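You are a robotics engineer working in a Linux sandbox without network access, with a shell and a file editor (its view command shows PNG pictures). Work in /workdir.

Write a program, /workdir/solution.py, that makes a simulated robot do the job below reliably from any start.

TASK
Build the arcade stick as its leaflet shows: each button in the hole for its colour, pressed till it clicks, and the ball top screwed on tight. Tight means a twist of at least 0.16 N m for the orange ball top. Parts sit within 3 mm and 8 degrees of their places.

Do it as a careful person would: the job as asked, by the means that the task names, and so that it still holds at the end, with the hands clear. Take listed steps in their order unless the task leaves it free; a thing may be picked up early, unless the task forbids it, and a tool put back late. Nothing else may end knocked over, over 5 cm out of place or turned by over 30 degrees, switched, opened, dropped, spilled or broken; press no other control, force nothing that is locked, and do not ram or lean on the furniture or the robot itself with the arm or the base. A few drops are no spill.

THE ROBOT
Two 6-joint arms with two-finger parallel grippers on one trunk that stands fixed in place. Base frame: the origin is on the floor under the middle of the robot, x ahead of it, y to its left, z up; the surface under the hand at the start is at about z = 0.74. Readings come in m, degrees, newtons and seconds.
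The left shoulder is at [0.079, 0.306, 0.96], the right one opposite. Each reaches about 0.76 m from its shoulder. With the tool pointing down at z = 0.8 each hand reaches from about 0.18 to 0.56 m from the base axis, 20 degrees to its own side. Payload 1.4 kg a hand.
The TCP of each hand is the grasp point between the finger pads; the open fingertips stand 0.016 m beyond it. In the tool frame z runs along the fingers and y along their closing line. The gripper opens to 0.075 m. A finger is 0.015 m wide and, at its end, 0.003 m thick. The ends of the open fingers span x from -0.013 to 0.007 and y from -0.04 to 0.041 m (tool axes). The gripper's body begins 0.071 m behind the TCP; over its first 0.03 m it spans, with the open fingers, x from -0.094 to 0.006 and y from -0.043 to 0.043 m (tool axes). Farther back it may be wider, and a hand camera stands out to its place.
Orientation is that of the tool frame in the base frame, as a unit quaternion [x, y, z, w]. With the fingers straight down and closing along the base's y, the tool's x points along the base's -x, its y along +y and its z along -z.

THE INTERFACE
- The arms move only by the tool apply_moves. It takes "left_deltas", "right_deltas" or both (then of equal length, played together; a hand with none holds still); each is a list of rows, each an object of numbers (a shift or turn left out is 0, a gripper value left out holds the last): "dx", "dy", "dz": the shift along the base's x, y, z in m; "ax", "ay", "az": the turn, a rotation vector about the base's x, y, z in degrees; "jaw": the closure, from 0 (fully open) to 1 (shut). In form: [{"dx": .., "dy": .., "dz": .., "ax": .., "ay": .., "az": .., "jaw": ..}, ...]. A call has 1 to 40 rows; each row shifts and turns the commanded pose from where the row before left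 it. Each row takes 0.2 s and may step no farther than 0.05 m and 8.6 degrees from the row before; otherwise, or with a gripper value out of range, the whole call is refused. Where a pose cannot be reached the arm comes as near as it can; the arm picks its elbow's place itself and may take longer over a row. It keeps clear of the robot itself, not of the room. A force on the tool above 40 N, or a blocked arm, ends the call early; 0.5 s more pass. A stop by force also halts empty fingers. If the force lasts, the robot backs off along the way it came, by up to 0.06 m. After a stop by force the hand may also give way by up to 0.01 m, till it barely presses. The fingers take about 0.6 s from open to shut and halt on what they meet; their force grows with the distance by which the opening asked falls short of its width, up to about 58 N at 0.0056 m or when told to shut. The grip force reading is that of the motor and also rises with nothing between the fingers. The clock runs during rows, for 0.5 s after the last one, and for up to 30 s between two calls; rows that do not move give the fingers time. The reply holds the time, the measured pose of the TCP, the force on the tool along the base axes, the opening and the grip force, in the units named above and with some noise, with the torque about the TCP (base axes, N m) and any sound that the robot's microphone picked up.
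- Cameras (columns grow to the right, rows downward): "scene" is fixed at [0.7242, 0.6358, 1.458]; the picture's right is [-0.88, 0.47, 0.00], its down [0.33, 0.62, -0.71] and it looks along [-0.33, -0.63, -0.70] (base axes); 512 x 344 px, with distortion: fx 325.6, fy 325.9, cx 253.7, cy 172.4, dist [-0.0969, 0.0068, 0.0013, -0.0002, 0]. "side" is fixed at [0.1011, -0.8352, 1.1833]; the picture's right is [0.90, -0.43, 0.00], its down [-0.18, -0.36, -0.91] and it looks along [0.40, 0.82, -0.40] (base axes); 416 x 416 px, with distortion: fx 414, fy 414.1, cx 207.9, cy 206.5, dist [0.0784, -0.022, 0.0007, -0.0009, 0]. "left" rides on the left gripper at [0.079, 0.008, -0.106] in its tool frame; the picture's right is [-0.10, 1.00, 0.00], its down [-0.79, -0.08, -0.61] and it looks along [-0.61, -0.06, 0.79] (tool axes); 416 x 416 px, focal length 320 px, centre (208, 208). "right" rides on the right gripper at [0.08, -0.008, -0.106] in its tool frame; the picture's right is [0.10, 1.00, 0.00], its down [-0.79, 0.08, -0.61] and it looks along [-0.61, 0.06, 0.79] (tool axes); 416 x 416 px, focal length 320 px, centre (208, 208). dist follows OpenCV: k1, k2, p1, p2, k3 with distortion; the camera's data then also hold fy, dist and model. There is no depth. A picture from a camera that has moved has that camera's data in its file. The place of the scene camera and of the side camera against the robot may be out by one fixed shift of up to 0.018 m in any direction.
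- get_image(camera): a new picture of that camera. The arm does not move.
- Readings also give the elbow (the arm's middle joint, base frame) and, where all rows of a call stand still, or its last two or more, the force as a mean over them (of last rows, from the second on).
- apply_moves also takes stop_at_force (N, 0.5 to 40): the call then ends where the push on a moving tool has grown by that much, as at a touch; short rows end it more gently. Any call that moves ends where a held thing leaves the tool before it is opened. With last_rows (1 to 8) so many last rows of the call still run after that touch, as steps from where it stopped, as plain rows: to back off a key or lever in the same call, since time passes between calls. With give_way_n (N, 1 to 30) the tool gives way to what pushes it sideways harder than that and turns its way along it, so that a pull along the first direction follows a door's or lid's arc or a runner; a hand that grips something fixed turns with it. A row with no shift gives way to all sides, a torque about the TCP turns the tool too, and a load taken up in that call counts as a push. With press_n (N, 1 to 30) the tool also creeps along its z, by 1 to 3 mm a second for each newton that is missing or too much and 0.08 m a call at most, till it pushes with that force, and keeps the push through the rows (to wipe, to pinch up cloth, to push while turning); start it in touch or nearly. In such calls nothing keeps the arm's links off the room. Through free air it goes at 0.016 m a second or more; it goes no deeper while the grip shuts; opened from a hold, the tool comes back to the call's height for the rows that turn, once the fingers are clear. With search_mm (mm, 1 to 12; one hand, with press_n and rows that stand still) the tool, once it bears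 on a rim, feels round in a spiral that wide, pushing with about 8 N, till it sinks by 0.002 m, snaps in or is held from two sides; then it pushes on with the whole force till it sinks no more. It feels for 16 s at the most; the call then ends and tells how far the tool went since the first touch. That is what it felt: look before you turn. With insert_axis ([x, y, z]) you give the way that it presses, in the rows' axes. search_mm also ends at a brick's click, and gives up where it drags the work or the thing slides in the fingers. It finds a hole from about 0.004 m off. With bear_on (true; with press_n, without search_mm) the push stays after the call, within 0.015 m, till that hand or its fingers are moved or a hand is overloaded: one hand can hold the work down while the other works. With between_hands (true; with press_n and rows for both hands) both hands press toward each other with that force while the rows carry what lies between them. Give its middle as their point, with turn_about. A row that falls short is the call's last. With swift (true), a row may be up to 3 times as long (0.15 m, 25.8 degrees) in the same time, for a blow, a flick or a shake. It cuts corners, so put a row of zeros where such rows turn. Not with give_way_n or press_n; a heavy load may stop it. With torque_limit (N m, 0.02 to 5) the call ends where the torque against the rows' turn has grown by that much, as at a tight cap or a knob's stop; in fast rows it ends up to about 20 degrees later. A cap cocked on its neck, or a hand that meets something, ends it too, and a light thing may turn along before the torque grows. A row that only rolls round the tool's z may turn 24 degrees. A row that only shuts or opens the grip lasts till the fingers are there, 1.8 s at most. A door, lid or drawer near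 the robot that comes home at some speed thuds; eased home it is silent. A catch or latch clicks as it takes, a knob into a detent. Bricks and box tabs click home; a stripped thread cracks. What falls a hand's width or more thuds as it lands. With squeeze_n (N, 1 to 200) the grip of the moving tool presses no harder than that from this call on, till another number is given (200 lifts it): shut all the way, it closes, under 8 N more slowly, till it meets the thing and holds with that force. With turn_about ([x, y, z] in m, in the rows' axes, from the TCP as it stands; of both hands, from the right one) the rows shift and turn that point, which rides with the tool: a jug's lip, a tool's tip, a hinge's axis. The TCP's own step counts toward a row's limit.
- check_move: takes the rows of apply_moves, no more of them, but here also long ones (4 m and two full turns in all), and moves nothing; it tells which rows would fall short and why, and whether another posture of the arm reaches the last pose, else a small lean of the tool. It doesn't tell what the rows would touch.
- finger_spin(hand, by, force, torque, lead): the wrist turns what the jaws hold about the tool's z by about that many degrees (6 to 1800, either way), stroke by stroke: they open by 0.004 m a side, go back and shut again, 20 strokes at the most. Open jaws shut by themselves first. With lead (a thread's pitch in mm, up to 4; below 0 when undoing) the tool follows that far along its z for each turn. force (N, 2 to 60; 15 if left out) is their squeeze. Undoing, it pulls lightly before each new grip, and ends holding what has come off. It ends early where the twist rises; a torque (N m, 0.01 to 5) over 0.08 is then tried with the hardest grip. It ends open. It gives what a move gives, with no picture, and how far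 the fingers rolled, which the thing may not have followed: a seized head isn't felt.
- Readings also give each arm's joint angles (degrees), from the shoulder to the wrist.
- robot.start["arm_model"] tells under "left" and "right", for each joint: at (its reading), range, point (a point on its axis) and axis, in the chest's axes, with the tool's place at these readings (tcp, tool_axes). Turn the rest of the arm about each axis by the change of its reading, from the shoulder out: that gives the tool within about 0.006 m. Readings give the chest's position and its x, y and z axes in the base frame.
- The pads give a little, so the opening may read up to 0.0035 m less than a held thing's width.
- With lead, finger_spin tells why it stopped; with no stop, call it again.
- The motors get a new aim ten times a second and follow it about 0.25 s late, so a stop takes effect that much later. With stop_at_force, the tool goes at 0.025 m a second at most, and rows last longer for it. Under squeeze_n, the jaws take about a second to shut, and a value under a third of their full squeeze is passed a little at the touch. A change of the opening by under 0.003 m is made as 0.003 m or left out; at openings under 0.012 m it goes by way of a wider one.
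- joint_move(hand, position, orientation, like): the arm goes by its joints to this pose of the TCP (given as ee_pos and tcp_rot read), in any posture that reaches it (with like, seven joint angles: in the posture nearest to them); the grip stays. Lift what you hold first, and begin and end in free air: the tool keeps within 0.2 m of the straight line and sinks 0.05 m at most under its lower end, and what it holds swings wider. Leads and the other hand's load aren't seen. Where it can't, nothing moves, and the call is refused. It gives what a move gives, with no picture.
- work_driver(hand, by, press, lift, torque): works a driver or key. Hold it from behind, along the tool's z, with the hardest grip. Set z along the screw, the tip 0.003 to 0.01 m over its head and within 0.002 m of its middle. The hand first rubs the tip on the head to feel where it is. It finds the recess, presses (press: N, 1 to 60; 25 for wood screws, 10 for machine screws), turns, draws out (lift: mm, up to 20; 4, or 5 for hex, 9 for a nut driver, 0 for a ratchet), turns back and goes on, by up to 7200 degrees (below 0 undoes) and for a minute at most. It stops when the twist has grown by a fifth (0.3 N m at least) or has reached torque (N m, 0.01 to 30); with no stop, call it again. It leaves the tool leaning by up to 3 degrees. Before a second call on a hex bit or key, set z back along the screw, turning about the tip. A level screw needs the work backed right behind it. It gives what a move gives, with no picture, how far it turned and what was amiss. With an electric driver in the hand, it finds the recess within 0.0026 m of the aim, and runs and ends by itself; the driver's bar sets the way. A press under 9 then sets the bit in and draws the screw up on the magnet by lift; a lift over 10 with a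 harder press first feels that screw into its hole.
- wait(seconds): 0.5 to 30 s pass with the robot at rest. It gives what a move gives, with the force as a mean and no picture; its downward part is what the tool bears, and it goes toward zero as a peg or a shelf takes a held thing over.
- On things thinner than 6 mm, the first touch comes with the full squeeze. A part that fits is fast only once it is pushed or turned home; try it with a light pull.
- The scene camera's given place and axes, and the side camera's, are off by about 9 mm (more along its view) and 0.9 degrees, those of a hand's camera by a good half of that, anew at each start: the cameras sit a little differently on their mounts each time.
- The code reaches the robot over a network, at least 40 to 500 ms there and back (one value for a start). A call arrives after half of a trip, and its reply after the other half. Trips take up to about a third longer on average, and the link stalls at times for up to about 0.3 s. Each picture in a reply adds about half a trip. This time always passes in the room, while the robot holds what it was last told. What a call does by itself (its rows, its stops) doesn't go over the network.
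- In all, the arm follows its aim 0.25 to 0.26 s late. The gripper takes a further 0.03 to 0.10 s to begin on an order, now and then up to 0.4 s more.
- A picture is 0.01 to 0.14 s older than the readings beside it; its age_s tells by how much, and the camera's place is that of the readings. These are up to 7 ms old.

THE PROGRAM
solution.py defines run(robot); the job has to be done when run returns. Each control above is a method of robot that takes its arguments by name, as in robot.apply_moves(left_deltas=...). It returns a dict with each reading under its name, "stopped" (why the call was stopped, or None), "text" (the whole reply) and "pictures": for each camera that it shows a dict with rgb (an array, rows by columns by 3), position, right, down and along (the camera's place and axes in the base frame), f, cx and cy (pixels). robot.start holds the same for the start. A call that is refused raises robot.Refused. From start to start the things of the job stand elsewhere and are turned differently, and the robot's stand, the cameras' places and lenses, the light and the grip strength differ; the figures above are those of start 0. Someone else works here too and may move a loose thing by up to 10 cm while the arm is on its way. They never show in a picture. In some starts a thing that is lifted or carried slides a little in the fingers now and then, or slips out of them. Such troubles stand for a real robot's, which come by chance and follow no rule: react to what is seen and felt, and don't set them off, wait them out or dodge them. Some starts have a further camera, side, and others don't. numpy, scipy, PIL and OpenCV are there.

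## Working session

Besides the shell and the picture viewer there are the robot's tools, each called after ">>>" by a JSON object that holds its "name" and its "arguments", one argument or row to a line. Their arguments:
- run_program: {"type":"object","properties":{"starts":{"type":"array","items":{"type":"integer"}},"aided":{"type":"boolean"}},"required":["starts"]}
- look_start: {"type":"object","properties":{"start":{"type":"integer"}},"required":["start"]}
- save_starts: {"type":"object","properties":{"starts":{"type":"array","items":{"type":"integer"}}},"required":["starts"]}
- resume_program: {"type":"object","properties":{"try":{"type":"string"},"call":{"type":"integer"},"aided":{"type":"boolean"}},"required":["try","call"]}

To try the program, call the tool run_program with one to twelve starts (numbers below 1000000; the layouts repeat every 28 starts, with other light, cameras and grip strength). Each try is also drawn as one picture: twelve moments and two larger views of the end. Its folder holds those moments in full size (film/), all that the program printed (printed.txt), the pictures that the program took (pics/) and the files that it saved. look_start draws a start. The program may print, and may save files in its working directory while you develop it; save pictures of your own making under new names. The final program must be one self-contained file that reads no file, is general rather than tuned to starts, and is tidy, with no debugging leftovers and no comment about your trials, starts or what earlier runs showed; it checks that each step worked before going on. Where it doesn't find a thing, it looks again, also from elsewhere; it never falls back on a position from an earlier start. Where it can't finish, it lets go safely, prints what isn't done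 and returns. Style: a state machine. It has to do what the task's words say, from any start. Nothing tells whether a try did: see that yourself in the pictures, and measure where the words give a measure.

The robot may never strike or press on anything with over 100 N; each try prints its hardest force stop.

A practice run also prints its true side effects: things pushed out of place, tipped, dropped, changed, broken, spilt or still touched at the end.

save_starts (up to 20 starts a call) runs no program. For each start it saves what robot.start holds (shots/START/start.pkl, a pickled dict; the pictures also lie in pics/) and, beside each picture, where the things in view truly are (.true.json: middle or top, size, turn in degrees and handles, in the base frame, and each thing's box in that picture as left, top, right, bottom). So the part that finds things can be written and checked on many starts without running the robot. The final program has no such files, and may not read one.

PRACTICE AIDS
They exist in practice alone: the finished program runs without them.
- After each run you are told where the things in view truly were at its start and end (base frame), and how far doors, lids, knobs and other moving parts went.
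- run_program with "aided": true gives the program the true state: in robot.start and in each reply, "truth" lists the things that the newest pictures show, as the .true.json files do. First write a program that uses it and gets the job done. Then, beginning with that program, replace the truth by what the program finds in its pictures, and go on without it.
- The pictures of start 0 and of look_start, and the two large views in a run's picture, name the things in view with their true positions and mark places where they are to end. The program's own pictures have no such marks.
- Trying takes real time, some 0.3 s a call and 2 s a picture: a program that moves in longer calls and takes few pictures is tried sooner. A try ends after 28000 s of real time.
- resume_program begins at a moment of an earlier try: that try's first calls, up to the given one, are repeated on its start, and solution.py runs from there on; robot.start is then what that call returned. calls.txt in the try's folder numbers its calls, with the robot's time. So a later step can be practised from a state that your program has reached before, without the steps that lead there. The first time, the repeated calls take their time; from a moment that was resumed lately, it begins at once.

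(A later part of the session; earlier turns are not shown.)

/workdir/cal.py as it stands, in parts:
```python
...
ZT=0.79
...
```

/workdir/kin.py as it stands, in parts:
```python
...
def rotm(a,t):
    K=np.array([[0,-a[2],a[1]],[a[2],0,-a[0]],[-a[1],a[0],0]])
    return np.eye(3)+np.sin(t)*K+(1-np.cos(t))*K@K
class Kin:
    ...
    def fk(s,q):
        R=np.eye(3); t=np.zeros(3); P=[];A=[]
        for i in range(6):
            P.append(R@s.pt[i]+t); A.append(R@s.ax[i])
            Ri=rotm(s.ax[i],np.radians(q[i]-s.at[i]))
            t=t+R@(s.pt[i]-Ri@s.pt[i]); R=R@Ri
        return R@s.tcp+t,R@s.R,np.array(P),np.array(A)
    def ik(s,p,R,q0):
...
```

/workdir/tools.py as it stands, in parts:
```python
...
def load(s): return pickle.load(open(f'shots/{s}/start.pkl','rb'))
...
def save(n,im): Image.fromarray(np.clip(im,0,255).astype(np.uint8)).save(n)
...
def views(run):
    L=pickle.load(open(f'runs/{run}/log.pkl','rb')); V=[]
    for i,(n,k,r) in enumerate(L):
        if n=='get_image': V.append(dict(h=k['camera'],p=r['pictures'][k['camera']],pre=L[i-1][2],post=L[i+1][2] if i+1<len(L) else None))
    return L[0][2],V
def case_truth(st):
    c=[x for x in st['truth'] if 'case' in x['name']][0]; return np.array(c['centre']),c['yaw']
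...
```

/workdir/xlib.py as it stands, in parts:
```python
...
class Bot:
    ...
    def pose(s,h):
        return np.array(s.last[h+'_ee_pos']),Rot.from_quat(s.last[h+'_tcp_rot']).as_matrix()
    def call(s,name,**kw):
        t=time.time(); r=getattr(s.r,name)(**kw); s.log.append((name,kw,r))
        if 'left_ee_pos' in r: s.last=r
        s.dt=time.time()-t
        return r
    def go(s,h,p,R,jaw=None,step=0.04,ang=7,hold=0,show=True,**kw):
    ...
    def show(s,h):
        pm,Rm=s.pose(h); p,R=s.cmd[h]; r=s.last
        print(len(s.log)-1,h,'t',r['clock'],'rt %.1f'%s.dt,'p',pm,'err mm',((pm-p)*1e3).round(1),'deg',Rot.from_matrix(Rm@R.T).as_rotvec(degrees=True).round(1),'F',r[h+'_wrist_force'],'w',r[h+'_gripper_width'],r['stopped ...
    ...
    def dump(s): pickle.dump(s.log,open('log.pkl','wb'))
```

View /workdir/v/a.png

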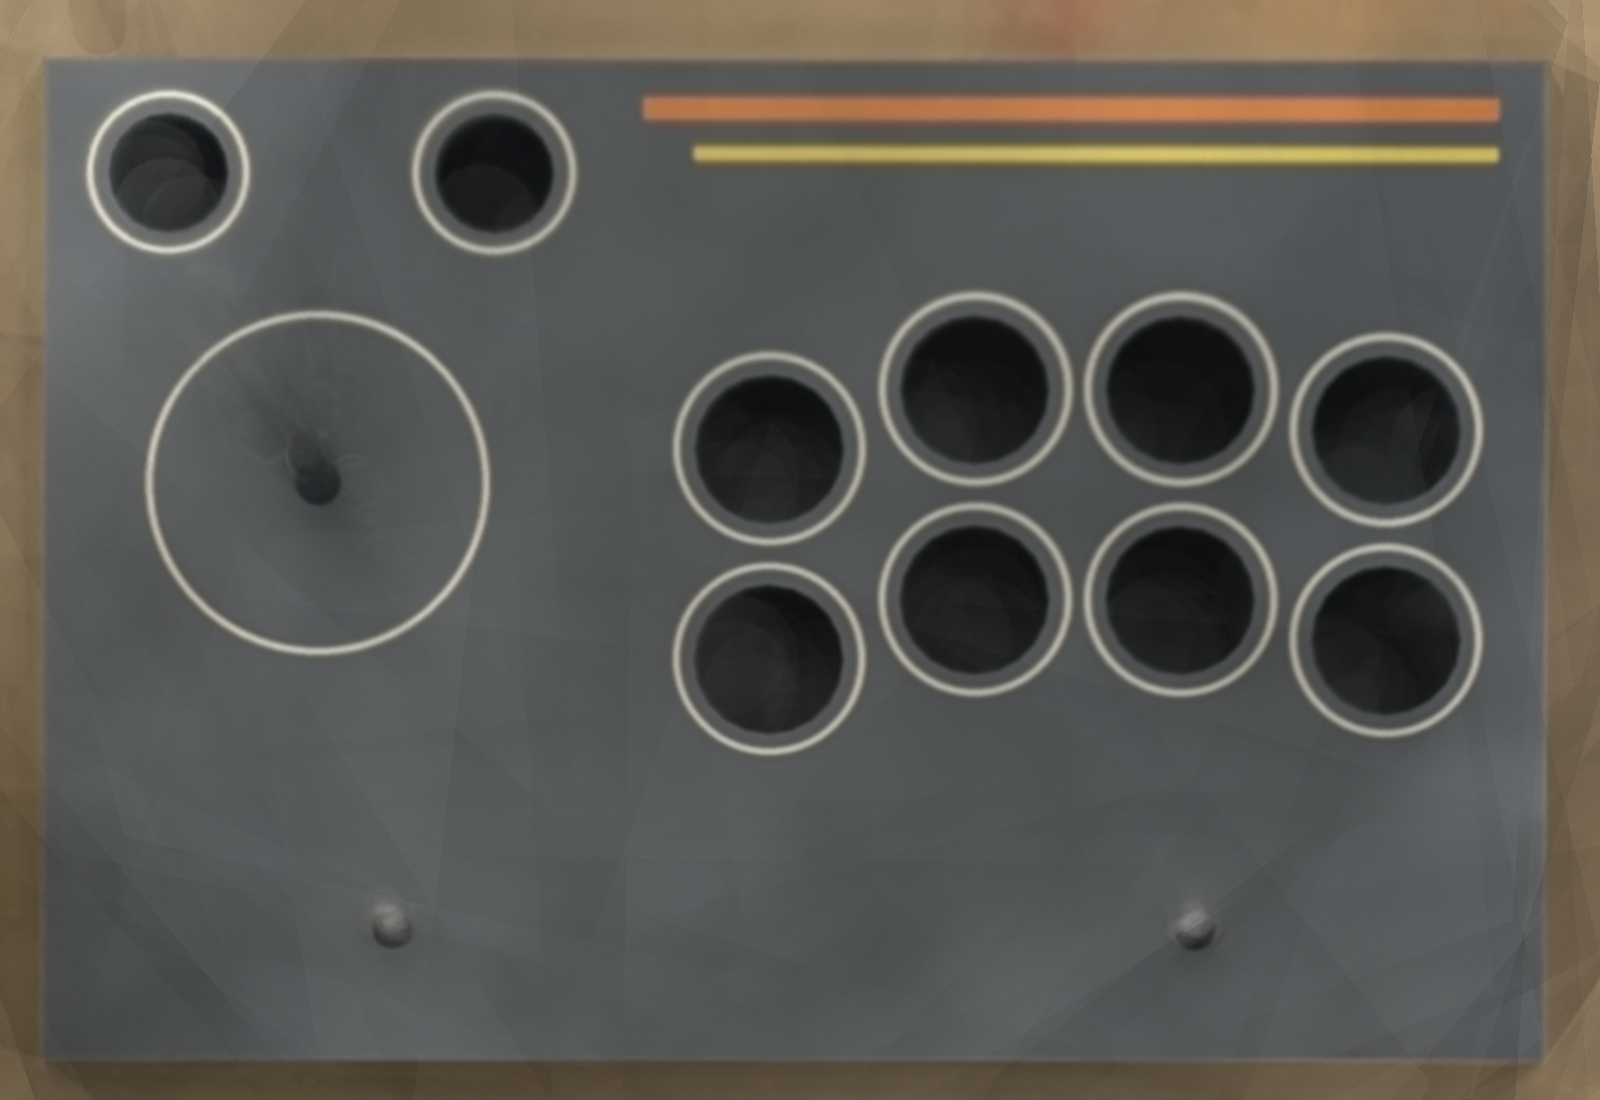

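```bash
cd /workdir; python3 -c "
import numpy as np
np.save('rings.npy',np.array([[-125,77,15.55],[-60,77,15.55],[-95,15,33.65],[-5,22,18.55],[36,34,18.55],[77,34,18.55],[118,26,18.55],[-5,-20,18.55],[36,-8,18.55],[77,-8,18.55],[118,-16,18.55]])*1e-3)"
python3 cal.py
cat > cal3.py <<'E'
from cal import *
out=pickle.load(open('fits.pkl','rb'))
MOUNT={}
def data(run):
    st,V=views(run); cc,yaw=case_truth(st); Rc=Rot.from_euler('z',yaw,degrees=True).as_matrix(); cc[2]=ZT; D={'left':[],'right':[]}
    for h in D:
        ms=[]
        for v in V:
            if v['h']!=h: continue
            p=v['p']; r=v['post']; R=Rot.from_quat(r[h+'_tcp_rot']).as_matrix(); t=np.array(r[h+'_ee_pos'])
            ms.append(np.r_[R.T@(p['position']-t),Rot.from_matrix(R.T@np.array([p['right'],p['down'],p['along']]).T).as_rotvec()])
        m=np.median(ms,0); MOUNT[h]=(Rot.from_rotvec(m[3:]).as_matrix(),m[:3]); K=Kin(st,h)
        for f in out[run]:
            v=V[f['i']]
            if v['h']!=h: continue
            R0=Rc@f['R0']; c0=Rc@f['c0']+cc; Rt=R0@MOUNT[h][0].T; t=c0-Rt@MOUNT[h][1]
            qr=np.array(v['post'][h+'_joint angles'])[[0,1,3,4,5,6]]; q,e=K.ik(t,Rt,qr)
            qprev=np.array(V[f['i']-1]['post'][h+'_joint angles'])[[0,1,3,4,5,6]]
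            D[h].append(dict(q=q,qr=qr,Rt=Rt,t=t,R=Rc@f['R'],c=Rc@f['c']+cc,n=len(f['k']),K=K,M=MOUNT[h],cc=cc,dq=q-qprev,F=v['post'][h+'_wrist_force']))
    return D
if __name__=='__main__':
  for run in out:
    D=data(run)
    for h in D:
        E=[]
        for d in D[h]:
            Rt=d['R']@d['M'][0].T; t=d['c']-Rt@d['M'][1]; q2,e=d['K'].ik(t,Rt,d['q'])
            E.append(np.r_[(t-d['t'])*1e3,Rot.from_matrix(d['Rt'].T@Rt).as_rotvec(degrees=True),q2-d['q'],np.abs(d['q']-d['qr']).max()])
        E=np.array(E); print(run,h,'mount',D[h][0]['M'][1]*1e3,Rot.from_matrix(D[h][0]['M'][0]).as_rotvec(degrees=True)); print('  ',E.mean(0).round(1)); print('  ',E.std(0).round(1))
E
python3 cal3.py
```

```text
005_start2 72 0.10569587595946434
005_start12 71 0.10394276794459267
005_start18 69 0.09973218364572646
005_start35 72 0.1079714817907824
005_start2 left mount [  79.807    7.535 -105.711] [-28.444 -31.424  91.789]
   [-5.2  5.3 -3.5 -1.7 -0.3 -2.6  0.5 -1.8  3.7 -2.   2.3  3.1  0.2]
   [2.9 4.7 1.8 0.4 1.2 0.1 0.8 0.7 1.2 0.7 0.4 0.8 0.2]
005_start2 right mount [  79.233   -6.811 -105.301] [-30.514 -27.759  81.129]
   [ -3.9 -10.6 -13.2   0.1   3.2   4.6  -1.4   2.4  -1.3   3.   -0.7   3.3   0.2]
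   [4.9 2.7 3.5 2.3 1.2 1.  0.2 0.8 1.7 0.9 0.3 0.3 0.2]
005_start12 left mount [  79.356    7.701 -105.711] [-28.433 -31.337  91.727]
   [ 10.5  18.8 -19.8  -1.7   3.9  -0.3  -2.3   5.3  -3.4   3.5   1.5  -1.9   0.1]
   [4.6 5.1 2.7 3.4 1.8 1.1 0.7 1.  2.  1.6 0.4 0.8 0.1]
005_start12 right mount [  80.51    -7.553 -105.74 ] [-30.532 -27.699  81.106]
   [ 3.  10.8 -6.4  2.  -1.5 -4.1  2.4  0.7  0.5 -3.1  3.6 -1.7  0.2]
   [1.7 1.3 2.2 1.5 2.1 0.4 0.5 1.2 1.8 1.1 0.3 0.4 0.1]
005_start18 left mount [  79.967    7.847 -105.59 ] [-28.457 -31.298  91.644]
   [-1.7 -5.3 -5.9 -0.5 -0.9  3.4  1.6  0.2  1.1 -1.9  1.2 -1.8  0.1]
   [2.5 2.8 0.7 0.3 0.7 0.1 0.6 1.1 1.5 0.6 0.5 0.5 0. ]
005_start18 right mount [  78.815   -8.699 -105.332] [-30.581 -27.614  81.001]
   [-4.8 10.   2.4  1.3 -2.5 -4.2  2.3 -2.8  4.3 -5.1  1.8 -1.9  0.3]
   [3.4 2.  1.9 2.4 1.2 0.9 0.4 1.3 2.3 1.7 0.4 0.4 0.3]
005_start35 left mount [  79.952    8.037 -105.715] [-28.527 -31.454  91.755]
   [ -3.1   9.4 -10.2  -0.9   1.7   0.9  -0.2   0.3   1.8   0.    1.1  -1.    0.3]
   [3.4 2.8 3.1 1.1 0.7 0.5 0.5 0.6 1.2 0.5 0.1 0.5 0.4]
005_start35 right mount [  78.902   -8.514 -105.435] [-30.55  -27.817  81.044]
   [-5.7  2.6  2.5  0.8 -2.2 -1.   1.4 -3.6  5.5 -4.4  1.6  0.1  0.2]
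   [4.6 3.  3.4 1.7 1.  0.6 0.6 1.1 2.  1.3 0.2 0.6 0.1]
```

```bash
cd /workdir; cat > cal4.py <<'E'
from cal3 import *
import sys
def grav(K,q):
    p,R,P,A=K.fk(q); g=np.array([0,0,-9.81])
    pts=[(P[1]+P[2])/2,(P[2]+P[3])/2,P[3]*0.5+P[4]*0.5,P[5],P[5]+R[:,2]*0.05]; m=[1.0,0.9,0.4,0.35,0.7]
    return np.array([sum(np.cross(pts[k]-P[j],g*m[k])@A[j] for k in range(5) if k+1>=j) for j in range(6)])
def fitrun(D,use):
    for h in D:
        for d in D[h]: d['tau']=grav(d['K'],d['q'])
    def res(x,full=False):
        o=[]; Rw=Rot.from_rotvec([0,0,x[3]*np.pi/180]).as_matrix()
        for a,h in enumerate(D):
            y=x[4+a*36:4+a*36+36]
            for d in D[h]:
                q=d['q']+y[:6]+y[12:18]*d['tau']*use[0]+y[18:24]*np.tanh(d['tau']/0.05)*use[1]+y[24:30]*np.sign(d['dq'])*use[2]+y[30:36]*np.radians(d['q']-[0,30,80,60,90,0])*use[3]
                p,R,_,_=d['K'].fk(q); Rc=R@d['M'][0]@Rot.from_rotvec(np.radians(y[6:9])).as_matrix(); c=p+R@(d['M'][1]+y[9:12]*1e-3)
                cm=Rw@(d['c']-d['cc'])+d['cc']+x[:3]*1e-3; Rm=Rw@d['R']
                tip=Rm@[0,0,0.133]+cm-(Rc@[0,0,0.133]+c)
                o.append(np.r_[tip*1e3,Rot.from_matrix(Rm@Rc.T).as_rotvec(degrees=True)*3])
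        if full: return np.array(o)
        return np.r_[np.ravel(o),x[:4]/[0.5,0.5,20,0.5],x[4:]/np.tile([4]*6+[1]*3+[8]*3+[2]*6+[1]*12+[2]*6,2)]
    s=least_squares(res,np.zeros(76),loss='soft_l1',max_nfev=12); return s.x,res(s.x,True)
if __name__=='__main__':
  for run in out:
    D=data(run)
    for use in [(0,0,0,0),(1,1,1,0),(1,1,1,1)]:
        x,r=fitrun(D,use); print(run,use,'case',x[:4].round(1),'rms',(1.48*np.median(np.abs(r),0)/[1,1,1,3,3,3]).round(2))
        if use==(1,1,1,1):
            for a in range(2): print('   ',' | '.join(' '.join('%5.2f'%v for v in w) for w in x[4+a*36:40+a*36].reshape(6,6)))
E
time python3 cal4.py
```

```text
005_start2 (0, 0, 0, 0) case [-4.5 -4.9  6.1 -1.1] rms [0.55 0.99 1.06 0.15 0.12 0.11]
005_start2 (1, 1, 1, 0) case [-1.5 -1.7  1.5 -0.9] rms [0.93 1.34 0.99 0.16 0.11 0.13]
005_start2 (1, 1, 1, 1) case [-0.1 -0.5  0.  -0.3] rms [1.02 1.84 1.02 0.27 0.16 0.18]
    -0.14 -0.42 -0.14 -0.94  2.03  2.04 | -0.90  0.77 -0.47  3.21 -0.34 -0.63 |  0.00  0.01  0.49  0.12  0.27 -0.00 | -0.00 -0.37 -0.13 -0.08  0.58  0.00 | -0.16 -0.10 -0.03  0.09 -0.02 -0.01 |  1.14  0.38 -0.19 -0.24 -0.39  0.26
    -0.88  0.50 -0.06  1.21 -0.35  3.82 |  0.06  0.26  0.27 -0.03  1.73 -0.15 |  0.00  0.11 -0.06  0.44 -0.15 -0.00 | -0.00  0.46 -0.05  1.11 -0.07 -0.00 | -0.00 -0.04  0.05  0.07 -0.04 -0.24 | -0.91 -0.63  0.36  0.45  0.23 -0.20
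005_start12 (0, 0, 0, 0) case [-3.1  3.2  1.7  1.6] rms [0.96 1.49 1.02 0.17 0.12 0.13]
005_start12 (1, 1, 1, 0) case [-0.3 -0.2  0.   0.1] rms [6.71 1.44 2.67 0.99 2.62 0.6 ]
005_start12 (1, 1, 1, 1) case [-0.5 -0.1 -0.   0.4] rms [2.42 1.67 1.98 0.79 2.13 0.31]
    -1.25  0.38  0.01  0.93  1.32 -0.92 |  0.45  0.33  0.50 -0.36  0.31 -0.05 | -0.00  0.23 -0.04  0.14 -0.08 -0.00 |  0.00  0.37  0.01  0.62 -0.28 -0.00 | -0.18 -0.34  0.21  0.17  0.10 -0.04 | -1.11 -0.43  0.18  0.13  0.12 -0.16
     0.98  0.24 -0.06 -0.62  1.55 -1.16 | -0.26  0.66 -1.49 -0.18  0.21  0.16 |  0.00  0.15 -0.24 -0.08 -0.04  0.00 |  0.00  0.23 -0.05 -0.50 -0.32  0.00 | -0.11 -0.09 -0.04  0.08  0.10  0.04 |  0.56 -0.29  0.47 -0.11  0.06 -0.10
005_start18 (0, 0, 0, 0) case [5.6 7.  6.  1.4] rms [0.79 0.81 0.68 0.17 0.14 0.13]
005_start18 (1, 1, 1, 0) case [2.8 1.9 1.3 0.6] rms [0.74 0.88 0.66 0.22 0.19 0.11]
005_start18 (1, 1, 1, 1) case [ 0.1  0.1  0.3 -0.1] rms [1.66 2.28 0.98 0.24 1.53 0.24]
     0.79  0.10 -0.01 -0.58  0.58 -0.89 | -0.38 -0.71  1.13  0.04 -0.20  0.12 |  0.00  0.08  0.04 -0.07 -0.01 -0.00 | -0.00  0.10 -0.01 -0.44 -0.03 -0.00 | -0.12 -0.06  0.15  0.02  0.00  0.01 |  0.46 -0.12  0.21 -0.02  0.02 -0.03
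     0.89 -0.05 -0.00 -0.60  0.15 -1.03 | -0.47  0.26 -0.91  0.11 -0.08  0.08 |  0.00 -0.02  0.00 -0.13 -0.01 -0.00 |  0.00 -0.05 -0.00 -0.59 -0.06 -0.00 | -0.01  0.09  0.04 -0.04  0.09  0.07 |  0.80  0.05 -0.03 -0.05  0.02  0.10
005_start35 (0, 0, 0, 0) case [3.1 8.8 6.5 1.5] rms [0.76 0.79 0.94 0.13 0.1  0.12]
005_start35 (1, 1, 1, 0) case [2.6 2.  2.8 0.7] rms [0.64 1.17 1.27 0.19 0.12 0.09]
005_start35 (1, 1, 1, 1) case [1.8 1.  1.5 0.8] rms [0.71 0.88 1.08 0.16 0.12 0.18]
     0.16  1.32 -1.00  0.74  0.83 -0.21 |  0.14  0.14  0.50  7.87  0.22 -2.06 |  0.00  0.02 -0.07  2.53 -0.01  0.00 | -0.00  0.51 -0.38 -0.08  0.11 -0.00 | -0.11  0.01  0.08  0.03 -0.02 -0.03 | -0.73  0.94  1.32  2.58 -0.01 -0.17
     0.72 -1.05  1.41 -3.27  1.46 -1.35 | -0.10 -0.53  0.69  4.48 -2.10 -2.71 | -0.00 -0.07  0.18 -0.23  0.33  0.00 | -0.00 -0.36  0.54 -0.16 -0.05  0.00 | -0.13 -0.05 -0.04 -0.03 -0.04  0.04 |  1.41  0.25 -1.11 -1.29 -0.42  0.06
real	1m56.063s
user	2m7.892s
sys	0m0.172s
```

```bash
cd /workdir; cat > cal4.py <<'E'
from cal3 import *
import sys
def grav(K,q):
    p,R,P,A=K.fk(q); g=np.array([0,0,-9.81])
    pts=[(P[1]+P[2])/2,(P[2]+P[3])/2,P[3]*0.5+P[4]*0.5,P[5],P[5]+R[:,2]*0.05]; m=[1.0,0.9,0.4,0.35,0.7]
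    return np.array([sum(np.cross(pts[k]-P[j],g*m[k])@A[j] for k in range(5) if k+1>=j) for j in range(6)])
def feats(d,use):
    q=d['q']; r=np.radians(q-[0,30,80,60,90,0])
    F=dict(o=np.ones(6),g=d['tau'],s=np.tanh(d['tau']/0.05),b=np.sign(d['dq']),l=r,c=np.cos(r)-1)
    return np.hstack([np.diag(F[u]) for u in use])
def fitrun(D,use):
    for h in D:
        for d in D[h]: d['tau']=grav(d['K'],d['q']); d['f']=feats(d,use)
    n=6*len(use)+6; x=np.zeros(4+2*n); sig=np.r_[0.5,0.5,20,0.4,np.tile(np.r_[[3]*(n-6),[1]*3,[8]*3],2)]; k=np.pi/180
    for it in range(8):
        o=[];JJ=[]; Rw=Rot.from_rotvec([0,0,x[3]*k]).as_matrix()
        for a,h in enumerate(D):
            y=x[4+a*n:4+a*n+n]
            for d in D[h]:
                q=d['q']+d['f']@y[:-6]
                p,R,P,A=d['K'].fk(q); Rc=R@d['M'][0]@Rot.from_rotvec(k*y[-6:-3]).as_matrix(); c=p+R@(d['M'][1]+y[-3:]*1e-3)
                cm=Rw@(d['c']-d['cc'])+d['cc']+x[:3]*1e-3; Rm=Rw@d['R']; tp=Rc@[0,0,0.133]+c
                o.append(np.r_[(Rm@[0,0,0.133]+cm-tp)*1e3,Rot.from_matrix(Rm@Rc.T).as_rotvec(degrees=True)*3])
                J=np.zeros((6,len(x))); J[:3,:3]=-np.eye(3); J[:3,3]=-np.cross([0,0,1],tp-d['cc'])*1e3*k; J[5,3]=-3
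                Jq=np.vstack([np.cross(A,tp-P).T*1e3*k,3*A.T]); J[:,4+a*n:4+a*n+n-6]=Jq@d['f']
                J[:,4+a*n+n-6:4+a*n+n-3]=np.vstack([np.cross(Rc.T,tp-c).T*1e3*k,3*Rc]); J[:3,4+a*n+n-3:4+a*n+n]=R; JJ.append(J)
        o=np.array(o); w=1/(1+(o**2).sum(1)/(3*np.median((o**2).sum(1)))); W=np.repeat(w,6)/0.25; J=np.vstack(JJ)
        x=x+np.linalg.solve(J.T@(J*W[:,None])+np.diag(1/sig**2),J.T@(W*o.ravel())-x/sig**2)
    return x,o
if __name__=='__main__':
  for run in out:
    D=data(run)
    for use in sys.argv[1:]:
        x,r=fitrun(D,use); print(run,use,'case',x[:4].round(1),'rms',(1.48*np.median(np.abs(r),0)/[1,1,1,3,3,3]).round(2))
        if use==sys.argv[-1]:
            for y in x[4:].reshape(2,-1,6): print('   ',' | '.join(' '.join('%5.2f'%v for v in w) for w in y))
E
time python3 cal4.py o og ob ogs oglc ogsblc ogb
```

```text
005_start2 o case [-3.5 -3.7  5.6 -1. ] rms [0.54 1.15 1.1  0.16 0.13 0.13]
005_start2 og case [-4.3 -2.2  6.9 -0.9] rms [0.53 1.02 0.94 0.16 0.07 0.11]
005_start2 ob case [-2.9 -2.9  6.1 -0.9] rms [0.71 0.81 0.82 0.18 0.13 0.1 ]
005_start2 ogs case [-4.2 -2.2  6.6 -0.9] rms [0.5  1.03 0.95 0.15 0.08 0.11]
005_start2 oglc case [-3.3 -1.3  6.7 -0.8] rms [0.7  0.81 0.97 0.17 0.09 0.11]
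005_start2 ogsblc case [-3.2 -1.2  6.4 -0.8] rms [0.65 0.67 0.93 0.15 0.08 0.09]
005_start2 ogb case [-3.5 -2.1  7.  -0.9] rms [0.6  0.7  0.86 0.16 0.07 0.12]
     0.90 -1.52  1.11 -0.10  1.98  2.40 |  0.00  0.11 -0.11  0.51  1.04 -0.00 | -0.07 -0.03  0.03  0.03 -0.03 -0.02 | -0.50  0.40 -0.04  8.28  0.70 -4.21
    -1.55  0.97 -1.14  3.63 -0.54  3.77 |  0.00 -0.00  0.13  0.03 -0.62  0.00 | -0.11 -0.03  0.04 -0.02  0.01 -0.04 | -0.12 -0.08  0.27  0.90  4.55 -0.06
005_start12 o case [-5.7  6.5  7.5  2. ] rms [0.88 1.02 0.9  0.14 0.11 0.13]
005_start12 og case [-4.4  3.7  4.6  1.8] rms [0.72 1.19 0.67 0.15 0.11 0.14]
005_start12 ob case [-3.2  4.5  5.3  1.7] rms [0.46 0.52 0.95 0.11 0.14 0.13]
005_start12 ogs case [-4.5  3.9  4.4  1.8] rms [0.71 1.16 0.76 0.17 0.12 0.14]
005_start12 oglc case [-2.8  2.   4.9  1.6] rms [0.52 0.62 0.62 0.16 0.12 0.15]
005_start12 ogsblc case [-2.3  1.7  3.3  1.5] rms [0.3  0.47 0.65 0.14 0.11 0.11]
005_start12 ogb case [-3.   3.1  4.5  1.6] rms [0.49 0.52 0.68 0.15 0.13 0.11]
    -1.97  4.10 -5.16  5.41  1.41 -0.12 |  0.00 -0.14  0.49 -0.03 -1.20 -0.00 | -0.25  0.16  0.39  0.19 -0.12 -0.00 | -0.00  0.26  0.11 -2.63  2.28  9.17
     2.40 -0.59  0.31 -1.87  3.02 -2.86 |  0.00  0.07 -0.06  0.44  0.89  0.00 | -0.09 -0.02  0.00  0.00 -0.01 -0.00 | -0.22  0.07 -0.50 -2.23  3.74  3.45
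005_start18 o case [4.6 5.  8.2 1.2] rms [0.96 0.71 0.78 0.18 0.15 0.14]
005_start18 og case [3.9 3.6 9.6 1. ] rms [0.93 0.77 0.57 0.19 0.17 0.15]
005_start18 ob case [5.1 4.3 7.5 1. ] rms [0.66 0.7  0.52 0.17 0.15 0.11]
005_start18 ogs case [3.9 3.7 9.3 1. ] rms [0.94 0.67 0.56 0.22 0.17 0.16]
005_start18 oglc case [ 4.3  2.1 12.5  0.9] rms [0.85 0.68 0.52 0.18 0.17 0.14]
005_start18 ogsblc case [ 4.1  2.  10.6  0.8] rms [0.71 0.62 0.51 0.17 0.17 0.12]
005_start18 ogb case [4.3 3.4 8.9 1. ] rms [0.72 0.74 0.58 0.19 0.15 0.1 ]
    -0.26 -0.01 -1.14  0.33  0.88 -2.20 |  0.00  0.04  0.03  0.35  0.06 -0.00 | -0.12 -0.04  0.04  0.00 -0.05 -0.01 | -0.67 -0.20  0.46  0.96 -7.18  0.09
     1.86 -2.38  1.24 -3.37  0.99 -3.03 |  0.00  0.14 -0.06  0.26  0.77 -0.00 | -0.09 -0.05 -0.04 -0.01 -0.02 -0.01 | -0.22 -0.35 -0.68 -0.93 -0.36 -6.21
005_start35 o case [2.6 5.9 6.1 1.2] rms [0.92 0.86 1.25 0.15 0.1  0.12]
005_start35 og case [1.5 4.3 7.5 1.1] rms [0.68 0.96 1.01 0.17 0.12 0.13]
005_start35 ob case [2.7 4.8 6.9 1.1] rms [0.62 0.64 1.21 0.17 0.11 0.1 ]
005_start35 ogs case [1.5 4.3 7.5 1.1] rms [0.67 0.91 1.04 0.17 0.13 0.13]
005_start35 oglc case [1.8 2.  7.3 0.9] rms [0.72 0.78 1.12 0.15 0.11 0.12]
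005_start35 ogsblc case [1.7 1.7 6.7 0.8] rms [0.52 0.38 0.98 0.16 0.11 0.14]
005_start35 ogb case [1.8 3.7 7.8 1. ] rms [0.59 0.65 0.96 0.18 0.12 0.09]
    -0.61  1.03 -1.51  1.47  0.83 -0.45 |  0.00  0.01  0.13  0.05 -0.46 -0.00 | -0.16 -0.01  0.05  0.02 -0.10 -0.08 |  0.31  0.27  0.31  5.65 -0.53 -5.02
     1.79 -3.05  3.31 -2.76  1.52 -0.50 |  0.00  0.17 -0.34  0.67  1.19  0.00 | -0.02 -0.07 -0.06 -0.03 -0.04  0.03 | -0.22 -0.03  0.06  3.25 -4.01 -6.56
real	0m5.571s
user	0m8.539s
sys	0m0.115s
```

```bash
cd /workdir; cat > cal5.py <<'E'
from cal4 import *
k=np.pi/180
def chain(K,q,E):
    R=np.eye(3); t=np.zeros(3); P=[];A=[];F=[]
    for i in range(6):
        F.append((R.copy(),R@K.pt[i]+t))
        Re=Rot.from_rotvec(E[i,3:]*k).as_matrix(); t=t+R@(K.pt[i]-Re@K.pt[i]+E[i,:3]*1e-3); R=R@Re
        P.append(R@K.pt[i]+t); A.append(R@K.ax[i])
        Ri=rotm(K.ax[i],np.radians(q[i]-K.at[i])); t=t+R@(K.pt[i]-Ri@K.pt[i]); R=R@Ri
    return R@K.tcp+t,R@K.R,np.array(P),np.array(A),F
def fit2(D,use,sg):
    for h in D:
        for d in D[h]: d['tau']=grav(d['K'],d['q']); d['f']=feats(d,use)
    m=6*len(use); n=m+6+36; x=np.zeros(4+2*n); sig=np.r_[0.4,0.4,20,0.3,np.tile(np.r_[[3]*6,[.5]*(m-6),[0.5]*3,[5]*3,np.ravel(sg)+1e-6],2)]
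    for it in range(6):
        o=[];JJ=[]; Rw=Rot.from_rotvec([0,0,x[3]*k]).as_matrix()
        for a,h in enumerate(D):
            y=x[4+a*n:4+a*n+n]; b=4+a*n
            for d in D[h]:
                q=d['q']+d['f']@y[:m]
                p,R,P,A,F=chain(d['K'],q,y[m+6:].reshape(6,6)); Rc=R@d['M'][0]@Rot.from_rotvec(k*y[m:m+3]).as_matrix(); c=p+R@(d['M'][1]+y[m+3:m+6]*1e-3)
                cm=Rw@(d['c']-d['cc'])+d['cc']+x[:3]*1e-3; Rm=Rw@d['R']; tp=Rc@[0,0,0.133]+c
                o.append(np.r_[(Rm@[0,0,0.133]+cm-tp)*1e3,Rot.from_matrix(Rm@Rc.T).as_rotvec(degrees=True)*3])
                J=np.zeros((6,len(x))); J[:3,:3]=-np.eye(3); J[:3,3]=-np.cross([0,0,1],tp-d['cc'])*1e3*k; J[5,3]=-3
                Jq=np.vstack([np.cross(A,tp-P).T*1e3*k,3*A.T]); J[:,b:b+m]=Jq@d['f']
                J[:,b+m:b+m+3]=np.vstack([np.cross(Rc.T,tp-c).T*1e3*k,3*Rc]); J[:3,b+m+3:b+m+6]=R
                for i,(Ri,pi) in enumerate(F):
                    e=b+m+6+6*i; J[:3,e:e+3]=Ri; J[:,e+3:e+6]=np.vstack([np.cross(Ri.T,tp-pi).T*1e3*k,3*Ri])
                JJ.append(J)
        o=np.array(o); w=1/(1+(o**2).sum(1)/(3*np.median((o**2).sum(1)))); W=np.repeat(w,6)/0.1; J=np.vstack(JJ)
        x=x+np.linalg.solve(J.T@(J*W[:,None])+np.diag(1/sig**2),J.T@(W*o.ravel())-x/sig**2)
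    return x,o
if __name__=='__main__':
  for run in out:
    D=data(run); Z=np.zeros((6,6)); B=Z.copy(); B[0]=[5,5,5,1,1,1]; T=B.copy(); T[1:,:3]=2; Al=T.copy(); Al[1:,3:]=1
    for nm,use,sg in [('base','o',B),('base','ogb',B),('len','ogb',T),('all','o',Al),('all','og',Al),('all','ogsb',Al)]:
        x,r=fit2(D,use,sg); print(run,nm,use,'case',x[:4].round(1),'rms',(1.48*np.median(np.abs(r),0)/[1,1,1,3,3,3]).round(2))
    for y in x[4:].reshape(2,-1,6): print('   ',' | '.join(' '.join('%4.1f'%v for v in w) for w in y[:5])); print('        ',' | '.join(' '.join('%4.1f'%v for v in w) for w in y[5:]))
E
time python3 cal5.py
```

```text
005_start2 base o case [-0.1  0.   7.7 -0.3] rms [0.56 0.89 0.3  0.07 0.1  0.1 ]
005_start2 base ogb case [-0.1  0.   8.3 -0.3] rms [0.3  0.29 0.16 0.05 0.04 0.04]
005_start2 len ogb case [-0.1  0.   8.2 -0.3] rms [0.27 0.3  0.17 0.04 0.05 0.04]
005_start2 all o case [-0.1  0.   9.3 -0.3] rms [0.39 0.58 0.2  0.06 0.12 0.1 ]
005_start2 all og case [-0.1  0.   7.9 -0.3] rms [0.37 0.6  0.18 0.06 0.05 0.11]
005_start2 all ogsb case [-0.1  0.   8.1 -0.3] rms [0.26 0.31 0.17 0.04 0.05 0.05]
     0.4 -0.3  0.2 -0.2  1.1  2.6 |  0.0  0.1  0.0  0.3  0.5 -0.0 |  0.0 -0.0  0.0  0.1  0.0 -0.0 | -0.1  0.0  0.0 -0.0 -0.1 -0.0 | -0.4  0.3  0.1  7.7  0.6 -4.7
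          2.0  2.7  1.6  0.1 -0.7 -0.0 | -0.1 -0.1  0.2  0.1 -0.1 -0.0 | -0.2  0.0 -0.3  0.0  0.0 -0.1 |  0.4 -0.4 -0.0 -0.1  0.0  0.0 |  0.2 -0.3 -0.7  0.1 -0.1 -0.0 |  0.1 -0.6  0.7  0.1 -0.2  0.3
    -0.2  0.7 -0.0  3.2 -1.2  4.5 |  0.0  0.0  0.0  0.4  0.4 -0.0 |  0.0  0.0 -0.0  0.2  0.0 -0.0 | -0.1 -0.0  0.0 -0.0 -0.0 -0.0 | -0.3 -0.1 -0.0  1.0  4.4  1.2
         13.6 -6.1 -2.1 -0.1 -1.4 -0.0 |  1.6  0.1 -0.4 -0.1  0.1  0.0 |  0.1 -0.4 -0.1  0.0  0.0 -0.0 | -0.0 -0.4  0.3 -0.0  0.4  0.1 | -0.3 -0.5  0.4  0.0  0.3  0.1 | -0.5  0.1 -0.2  0.1 -0.0 -0.5
005_start12 base o case [-0.1  0.   7.2  0.4] rms [0.59 0.69 0.27 0.11 0.12 0.11]
005_start12 base ogb case [-0.1  0.   8.5  0.4] rms [0.32 0.3  0.19 0.05 0.06 0.05]
005_start12 len ogb case [-0.1  0.   8.4  0.4] rms [0.32 0.31 0.19 0.06 0.06 0.05]
005_start12 all o case [-0.1  0.  10.4  0.4] rms [0.51 0.5  0.23 0.08 0.11 0.1 ]
005_start12 all og case [-0.1  0.   8.8  0.4] rms [0.48 0.53 0.25 0.06 0.08 0.11]
005_start12 all ogsb case [-0.1  0.   8.3  0.4] rms [0.3  0.27 0.18 0.04 0.05 0.05]
    -0.6  0.2  0.6  4.5  0.7 -0.1 |  0.0  0.1 -0.1  0.5  0.5  0.0 |  0.0  0.0  0.0  0.1  0.0  0.0 | -0.1 -0.0  0.0 -0.0 -0.0 -0.0 | -0.2  0.1  0.0 -1.8  2.7  8.2
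         20.5 -4.0 -3.4 -0.1 -1.0  0.1 |  0.7  0.4 -0.6  0.1  0.1  0.1 | -0.1 -0.0 -0.7 -0.1  0.0  0.1 | -0.5 -0.2  0.4 -0.4  0.4 -0.1 | -0.4 -0.2  0.4 -0.1  0.4  0.1 | -0.2 -0.5 -1.3  0.1 -0.0 -0.0
     1.0  0.1 -0.4 -1.6  2.2 -2.8 |  0.0  0.0  0.1  0.3  0.7 -0.0 |  0.0  0.0 -0.0  0.1  0.0 -0.0 | -0.1 -0.0  0.0 -0.0 -0.0 -0.0 | -0.2 -0.1 -0.3 -2.5  4.3  2.4
         -2.9  2.9  2.9  0.1 -0.4  0.1 | -0.6 -0.4  0.5 -0.1 -0.0  0.1 |  0.1 -0.1  0.1  0.1 -0.0  0.0 | -0.0 -0.1 -0.1  0.1 -0.2  0.0 |  0.3  0.0 -0.2 -0.2 -0.2 -0.0 |  0.1  0.3 -0.4 -0.2 -0.2  0.3
005_start18 base o case [0.1 0.  5.5 0.3] rms [0.68 0.71 0.22 0.09 0.07 0.14]
005_start18 base ogb case [0.1 0.  6.4 0.3] rms [0.31 0.26 0.19 0.06 0.05 0.05]
005_start18 len ogb case [0.1 0.  5.6 0.3] rms [0.29 0.25 0.17 0.06 0.06 0.05]
005_start18 all o case [0.1 0.  7.3 0.3] rms [0.5  0.5  0.2  0.1  0.07 0.12]
005_start18 all og case [0.1 0.  6.1 0.3] rms [0.5  0.49 0.21 0.05 0.06 0.13]
005_start18 all ogsb case [0.1 0.  5.8 0.3] rms [0.23 0.18 0.18 0.05 0.04 0.04]
    -0.1  0.5 -0.3 -0.3  0.5 -2.5 |  0.0  0.0  0.1  0.3  0.5  0.0 |  0.0  0.0 -0.0  0.1  0.1  0.0 | -0.1 -0.0  0.0 -0.0 -0.0 -0.0 | -0.7 -0.2  0.1  1.2 -7.0  0.0
         -1.3 -3.8 -0.4 -0.1 -1.0  0.0 | -0.4 -0.0 -0.1 -0.2  0.1  0.0 |  0.0 -0.1 -0.1 -0.1 -0.0 -0.1 |  0.3 -0.2 -0.0  0.3 -0.1 -0.0 |  0.2 -0.2 -0.6  0.0 -0.1  0.1 |  0.4  0.5  0.0 -0.0  0.0 -0.3
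     0.4  0.1 -0.2 -3.1  0.6 -3.7 |  0.0  0.0  0.1  0.1  0.5 -0.0 |  0.0  0.0 -0.0 -0.0  0.0 -0.0 | -0.1 -0.0  0.0 -0.0 -0.0 -0.0 | -0.2 -0.2 -0.3 -0.8 -0.3 -5.1
         -15.2  1.9  0.0  0.1 -0.9  0.0 | -0.5 -0.3  0.0  0.2  0.2  0.0 | -0.1  0.0 -0.2  0.0 -0.0 -0.2 | -0.1  0.0 -0.3  0.2 -0.3 -0.2 |  0.2  0.4  0.6  0.0 -0.1  0.0 |  0.7 -0.1  0.8  0.0 -0.0  0.4
005_start35 base o case [0.  0.  5.6 0.2] rms [0.52 0.88 0.4  0.08 0.11 0.11]
005_start35 base ogb case [0.  0.  6.3 0.2] rms [0.21 0.31 0.17 0.04 0.05 0.05]
005_start35 len ogb case [0.  0.  7.2 0.2] rms [0.22 0.34 0.18 0.04 0.05 0.04]
005_start35 all o case [0.  0.  8.  0.2] rms [0.4  0.57 0.2  0.05 0.11 0.1 ]
005_start35 all og case [0.  0.  6.7 0.2] rms [0.39 0.56 0.17 0.05 0.06 0.1 ]
005_start35 all ogsb case [0.  0.  6.9 0.2] rms [0.25 0.27 0.15 0.04 0.05 0.05]
    -0.1 -0.1  0.3  1.4  0.2 -0.6 |  0.0  0.1 -0.1  0.4  0.4 -0.0 |  0.0 -0.0  0.0  0.2  0.1 -0.0 | -0.1 -0.0  0.0 -0.0 -0.0 -0.0 |  0.1  0.2  0.2  7.0 -0.1 -1.3
          5.3 -1.9 -2.3  0.1 -0.7  0.0 |  0.8  0.5 -0.4  0.2  0.1 -0.0 | -0.0  0.1  0.6 -0.0  0.0  0.1 | -0.2  0.1  0.1 -0.2  0.1 -0.0 | -0.2  0.1 -0.0 -0.0  0.1 -0.0 |  0.1 -0.6  0.2  0.1 -0.0 -0.1
     0.5  0.5  0.0 -2.7  0.5 -0.7 |  0.0  0.0  0.0  0.2  0.4  0.0 |  0.0  0.0  0.0  0.1  0.1  0.0 | -0.1 -0.0  0.0  0.0 -0.0 -0.0 |  0.0  0.1  0.2  2.3 -4.1 -6.4
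         -11.9 -1.1  1.9 -0.1 -1.2  0.1 |  0.5 -0.0  0.3 -0.0  0.0  0.1 | -0.0 -0.1 -0.2 -0.0 -0.0 -0.0 |  0.3 -0.0 -0.3  0.1 -0.3 -0.0 |  0.1 -0.1  0.9 -0.0 -0.1  0.1 |  0.0  0.9  1.0 -0.2  0.0  0.1
real	0m6.200s
user	0m11.806s
sys	0m0.100s
```

```bash
cd /workdir
cat > x3.py <<'E'
def run(robot):
    b=Bot(robot); h='left'
    def step(d,hold=1,**kw):
        p,R=b.cmd[h]; b.go(h,p+np.array(d)*1e-3,R,hold=hold,show=False,**kw); return (b.pose(h)[0]-p0)*1e3
    try:
        p0=np.array([0.48,0.2,0.83]); b.go(h,p0,pose(-10,10),hold=2)
        for i in range(3): b.call('wait',seconds=1); b.show(h)
        for ax in range(3):
            for s in (0.5,2):
                o=[]
                for sg in [1]*6+[-1]*6:
                    d=[0,0,0]; d[ax]=s*sg; o.append(step(d))
                print(ax,s,np.array(o)[:,ax].round(1),'others',np.ptp(np.delete(np.array(o),ax,1),axis=0).round(1))
        print('down'); print(np.array([step([0,0,-4],hold=0) for i in range(6)]).round(1).T)
        b.go(h,(0.3,0.4,0.85),pose(0,0),jaw=1.0,hold=2); b.go(h,(0.3,0.4,0.78),pose(0,0))
        for f in (4,8):
            b.go(h,(0.3,0.4,0.735),pose(0,0),step=0.003,stop_at_force=f); print(b.last['text'][:200], '...', b.last['text'][-300:])
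            b.call('wait',seconds=0.5); b.show(h)
            b.call('apply_moves',left_deltas=[{'dz':0.02},{'dz':0},{'dz':0}]); b.cmd[h]=b.pose(h); b.show(h)
        r=b.call('check_move',left_deltas=[{'dx':-0.05}]*4); print(r)
        r=b.call('check_move',left_deltas=[{'dx':0.1}]*4); print(r)
    finally: b.dump()
E
cat kin.py xlib.py x3.py > solution.py
```

```text
(no output)
```

>>> {"name": "run_program", "arguments": {
  "starts": [0]
}}

```text
start 0: the program ran to its end; ended at 97 s after 92 calls; force stops 0; side effects: none; picture: runs/006_start0/film.png
truly, at the start (base frame, m): grey arcade stick case middle [0.509, -0.104, 0.789], turned -93.0 degrees; black shaft cover middle [0.661, 0.073, 0.755], turned -107.0 degrees; white dust washer middle [0.583, 0.175, 0.755], turned -90.0 degrees; wooden palm rest middle [0.439, 0.281, 0.748], turned -1.0 degrees; red arcade button middle [0.356, -0.301, 0.756], turned 46.0 degrees; yellow arcade button middle [0.593, 0.372, 0.756], turned -7.0 degrees; green arcade button middle [0.417, -0.379, 0.756], turned -136.0 degrees; blue arcade button middle [0.417, -0.476, 0.756], turned 83.0 degrees; green arcade button middle [0.295, 0.099, 0.756], turned -25.0 degrees; blue arcade button middle [0.604, -0.377, 0.756], turned -157.0 degrees; red arcade button middle [0.512, -0.377, 0.756], turned -20.0 degrees; yellow arcade button middle [0.398, 0.125, 0.756], turned -175.0 degrees; small white arcade button middle [0.344, -0.201, 0.756], turned 179.0 degrees; small purple arcade button middle [0.748, 0.136, 0.756], turned -99.0 degrees; orange ball top middle [0.664, 0.144, 0.756], turned -2.0 degrees; black pickup middle [0.43, -0.54, 0.757], turned -90.0 degrees
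truly, at the end (base frame, m): grey arcade stick case middle [0.509, -0.104, 0.789], turned -93.0 degrees; black shaft cover middle [0.661, 0.073, 0.755], turned -107.0 degrees; white dust washer middle [0.583, 0.175, 0.755], turned -90.0 degrees; wooden palm rest middle [0.439, 0.281, 0.748], turned -1.0 degrees; red arcade button middle [0.356, -0.301, 0.756], turned 46.0 degrees; yellow arcade button middle [0.593, 0.372, 0.756], turned -7.0 degrees; green arcade button middle [0.417, -0.379, 0.756], turned -136.0 degrees; blue arcade button middle [0.417, -0.476, 0.756], turned 83.0 degrees; green arcade button middle [0.295, 0.099, 0.756], turned -25.0 degrees; blue arcade button middle [0.604, -0.377, 0.756], turned -157.0 degrees; red arcade button middle [0.512, -0.377, 0.756], turned -20.0 degrees; yellow arcade button middle [0.398, 0.125, 0.756], turned -175.0 degrees; small white arcade button middle [0.344, -0.201, 0.756], turned 179.0 degrees; small purple arcade button middle [0.748, 0.136, 0.756], turned -99.0 degrees; orange ball top middle [0.664, 0.144, 0.756], turned -2.0 degrees; lever parts board middle [0.555, 0.175, 0.747], turned -90.0 degrees
0.7562]
left_tcp_rot: [0.0, 1.0, 0.001, 0.001]
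left_wrist_force: [-0.3, -0.6, 0.6]
left_ft_torque: [-0.01, 0.01, 0.01]
left_gripper_width: 0.0
left_grip_force ... ut the tool's z of: [100.0, -140.0]
chest position: [-0.0001, 0.0, 0.9599]
chest axes: [[1.0, 0.0, 0.0], [0.0, 1.0, 0.0], [0.0, 0.0, 1.0]]
stopped in row 12 (left hand): the force on the tool changed by as much as was asked; the commanded pose now lies on the row's line, as far along as the tool got
86 left t 90.5 rt 0.2 p [0.3002 0.4007 0.7562] err mm [ 0.2  0.7 21.2] deg [ 0.1 -0.1  0. ] F [0.4, 0.8, -0.8] w 0.0 None
87 left t 91.7 rt 0.3 p [0.2988 0.3999 0.7739] err mm [0. 0. 0.] deg [0. 0. 0.] F [-0.5, 1.0, 0.6] w 0.0 None
88 left t 94.4 rt 0.9 p [0.3012 0.4012 0.7564] err mm [ 1.2  1.2 21.4] deg [ 0.2 -0.2  0.1] F [0.7, 0.8, 0.8] w 0.0 stopped in row 11 (left hand): the force on the tool changed by as much as was asked; the commanded pose now lies on the row's line, as far along as the tool got
clock: 94.4
left_ee_pos: [0.3012, 0.4012, 0.7564]
left_tcp_rot: [-0.001, 1.0, 0.002, 0.002]
left_wrist_force: [0.7, 0.8, 0.8]
left_ft_torque: [0.03, 0.0, 0.01]
left_gripper_width: 0.0
left_grip_force: ... ut the tool's z of: [100.0, -140.0]
chest position: [-0.0001, 0.0, 0.9599]
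chest axes: [[1.0, 0.0, 0.0], [0.0, 1.0, 0.0], [0.0, 0.0, 1.0]]
stopped in row 11 (left hand): the force on the tool changed by as much as was asked; the commanded pose now lies on the row's line, as far along as the tool got
89 left t 95.5 rt 0.3 p [0.3013 0.4007 0.7562] err mm [ 1.3  0.7 21.2] deg [ 0.2 -0.2  0. ] F [-0.1, 0.0, 0.4] w 0.0 None
90 left t 96.7 rt 0.4 p [0.2997 0.4002 0.7734] err mm [0. 0. 0.] deg [0. 0. 0.] F [-0.6, -0.3, -0.1] w 0.0 None
{'stopped': None, 'text': "left hand would fall short: row 3, 4 (row 3: the arm would meet the robot's body; short by 0.021 m and 0.0 degrees; no clear posture reaches the last pose from here)", 'left hand would fall short': "row 3, 4 (row 3: the arm would meet the robot's body; short by 0.021 m and 0.0 degrees; no clear posture reaches the last pose from here)", 'pictures': {}}
{'stopped': None, 'text': "left hand would fall short: row 3, 4 (row 3: the arm can't take that pose from this posture; short by 0.061 m and 0.0 degrees; no clear posture reaches the last pose from here)", 'left hand would fall short': "row 3, 4 (row 3: the arm can't take that pose from this posture; short by 0.061 m and 0.0 degrees; no clear posture reaches the last pose from here)", 'pictures': {}}
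```

```bash
cd /workdir; head -16 runs/006_start0/printed.txt
```

```text
1 left t 2.6 rt 0.8 p [0.4809 0.2002 0.8309] err mm [0.9 0.2 0.9] deg [-0.4 -0.1  0.2] F [-0.4, 0.0, 0.1] w 0.0751 None
2 left t 4.2 rt 0.4 p [0.4809 0.2003 0.831 ] err mm [0.9 0.3 1. ] deg [-0.4 -0.1  0.2] F [-1.4, 0.0, 0.6] w 0.0751 None
3 left t 5.7 rt 0.4 p [0.481  0.2003 0.831 ] err mm [1.  0.3 1. ] deg [-0.4 -0.1  0.2] F [0.1, 1.1, 0.2] w 0.0751 None
4 left t 7.3 rt 0.6 p [0.481  0.2003 0.831 ] err mm [1.  0.3 1. ] deg [-0.4 -0.1  0.2] F [-1.1, 0.1, -0.4] w 0.0751 None
0 0.5 [ 1.   1.   2.6  2.7  2.7  3.3  3.3  3.3  3.3  2.3  2.  -0.1] others [1.1 3.4]
0 2 [ 1.3  4.2  6.2  8.1 10.2 12.1 11.1  7.4  5.6  3.6  1.1 -1.1] others [1.5 4.3]
1 0.5 [0.4 0.7 1.2 1.5 2.1 2.1 2.1 1.8 1.8 1.  0.7 0.5] others [0.8 0.8]
1 2 [ 1.7  2.3  4.9  7.1  9.4 11.6 10.5  9.2  7.4  5.5  3.8  1.1] others [1.  1.6]
2 0.5 [0.2 0.2 0.3 0.4 0.4 1.3 1.4 1.4 1.4 1.4 1.3 1.3] others [1.3 0.5]
2 2 [1.8 2.2 3.1 4.  6.5 7.4 7.1 7.1 5.6 5.2 4.2 1.9] others [2.  1.1]
down
[[  1.4   0.1   0.9   0.6   0.5   0.8]
 [  0.    0.   -0.3  -0.6  -0.3  -0.1]
 [ -0.7  -6.2  -9.5 -13.2 -17.  -21.7]]
83 left t 85.5 rt 0.6 p [0.3012 0.4004 0.8488] err mm [ 1.2  0.4 -1.2] deg [ 0.1 -0.1 -0.2] F [-1.0, -0.8, 0.6] w 0.0 None
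84 left t 86.5 rt 0.2 p [0.3015 0.4008 0.7814] err mm [1.5 0.8 1.4] deg [ 0.2 -0.5 -0.2] F [-1.1, 0.5, 1.0] w 0.0 None
```

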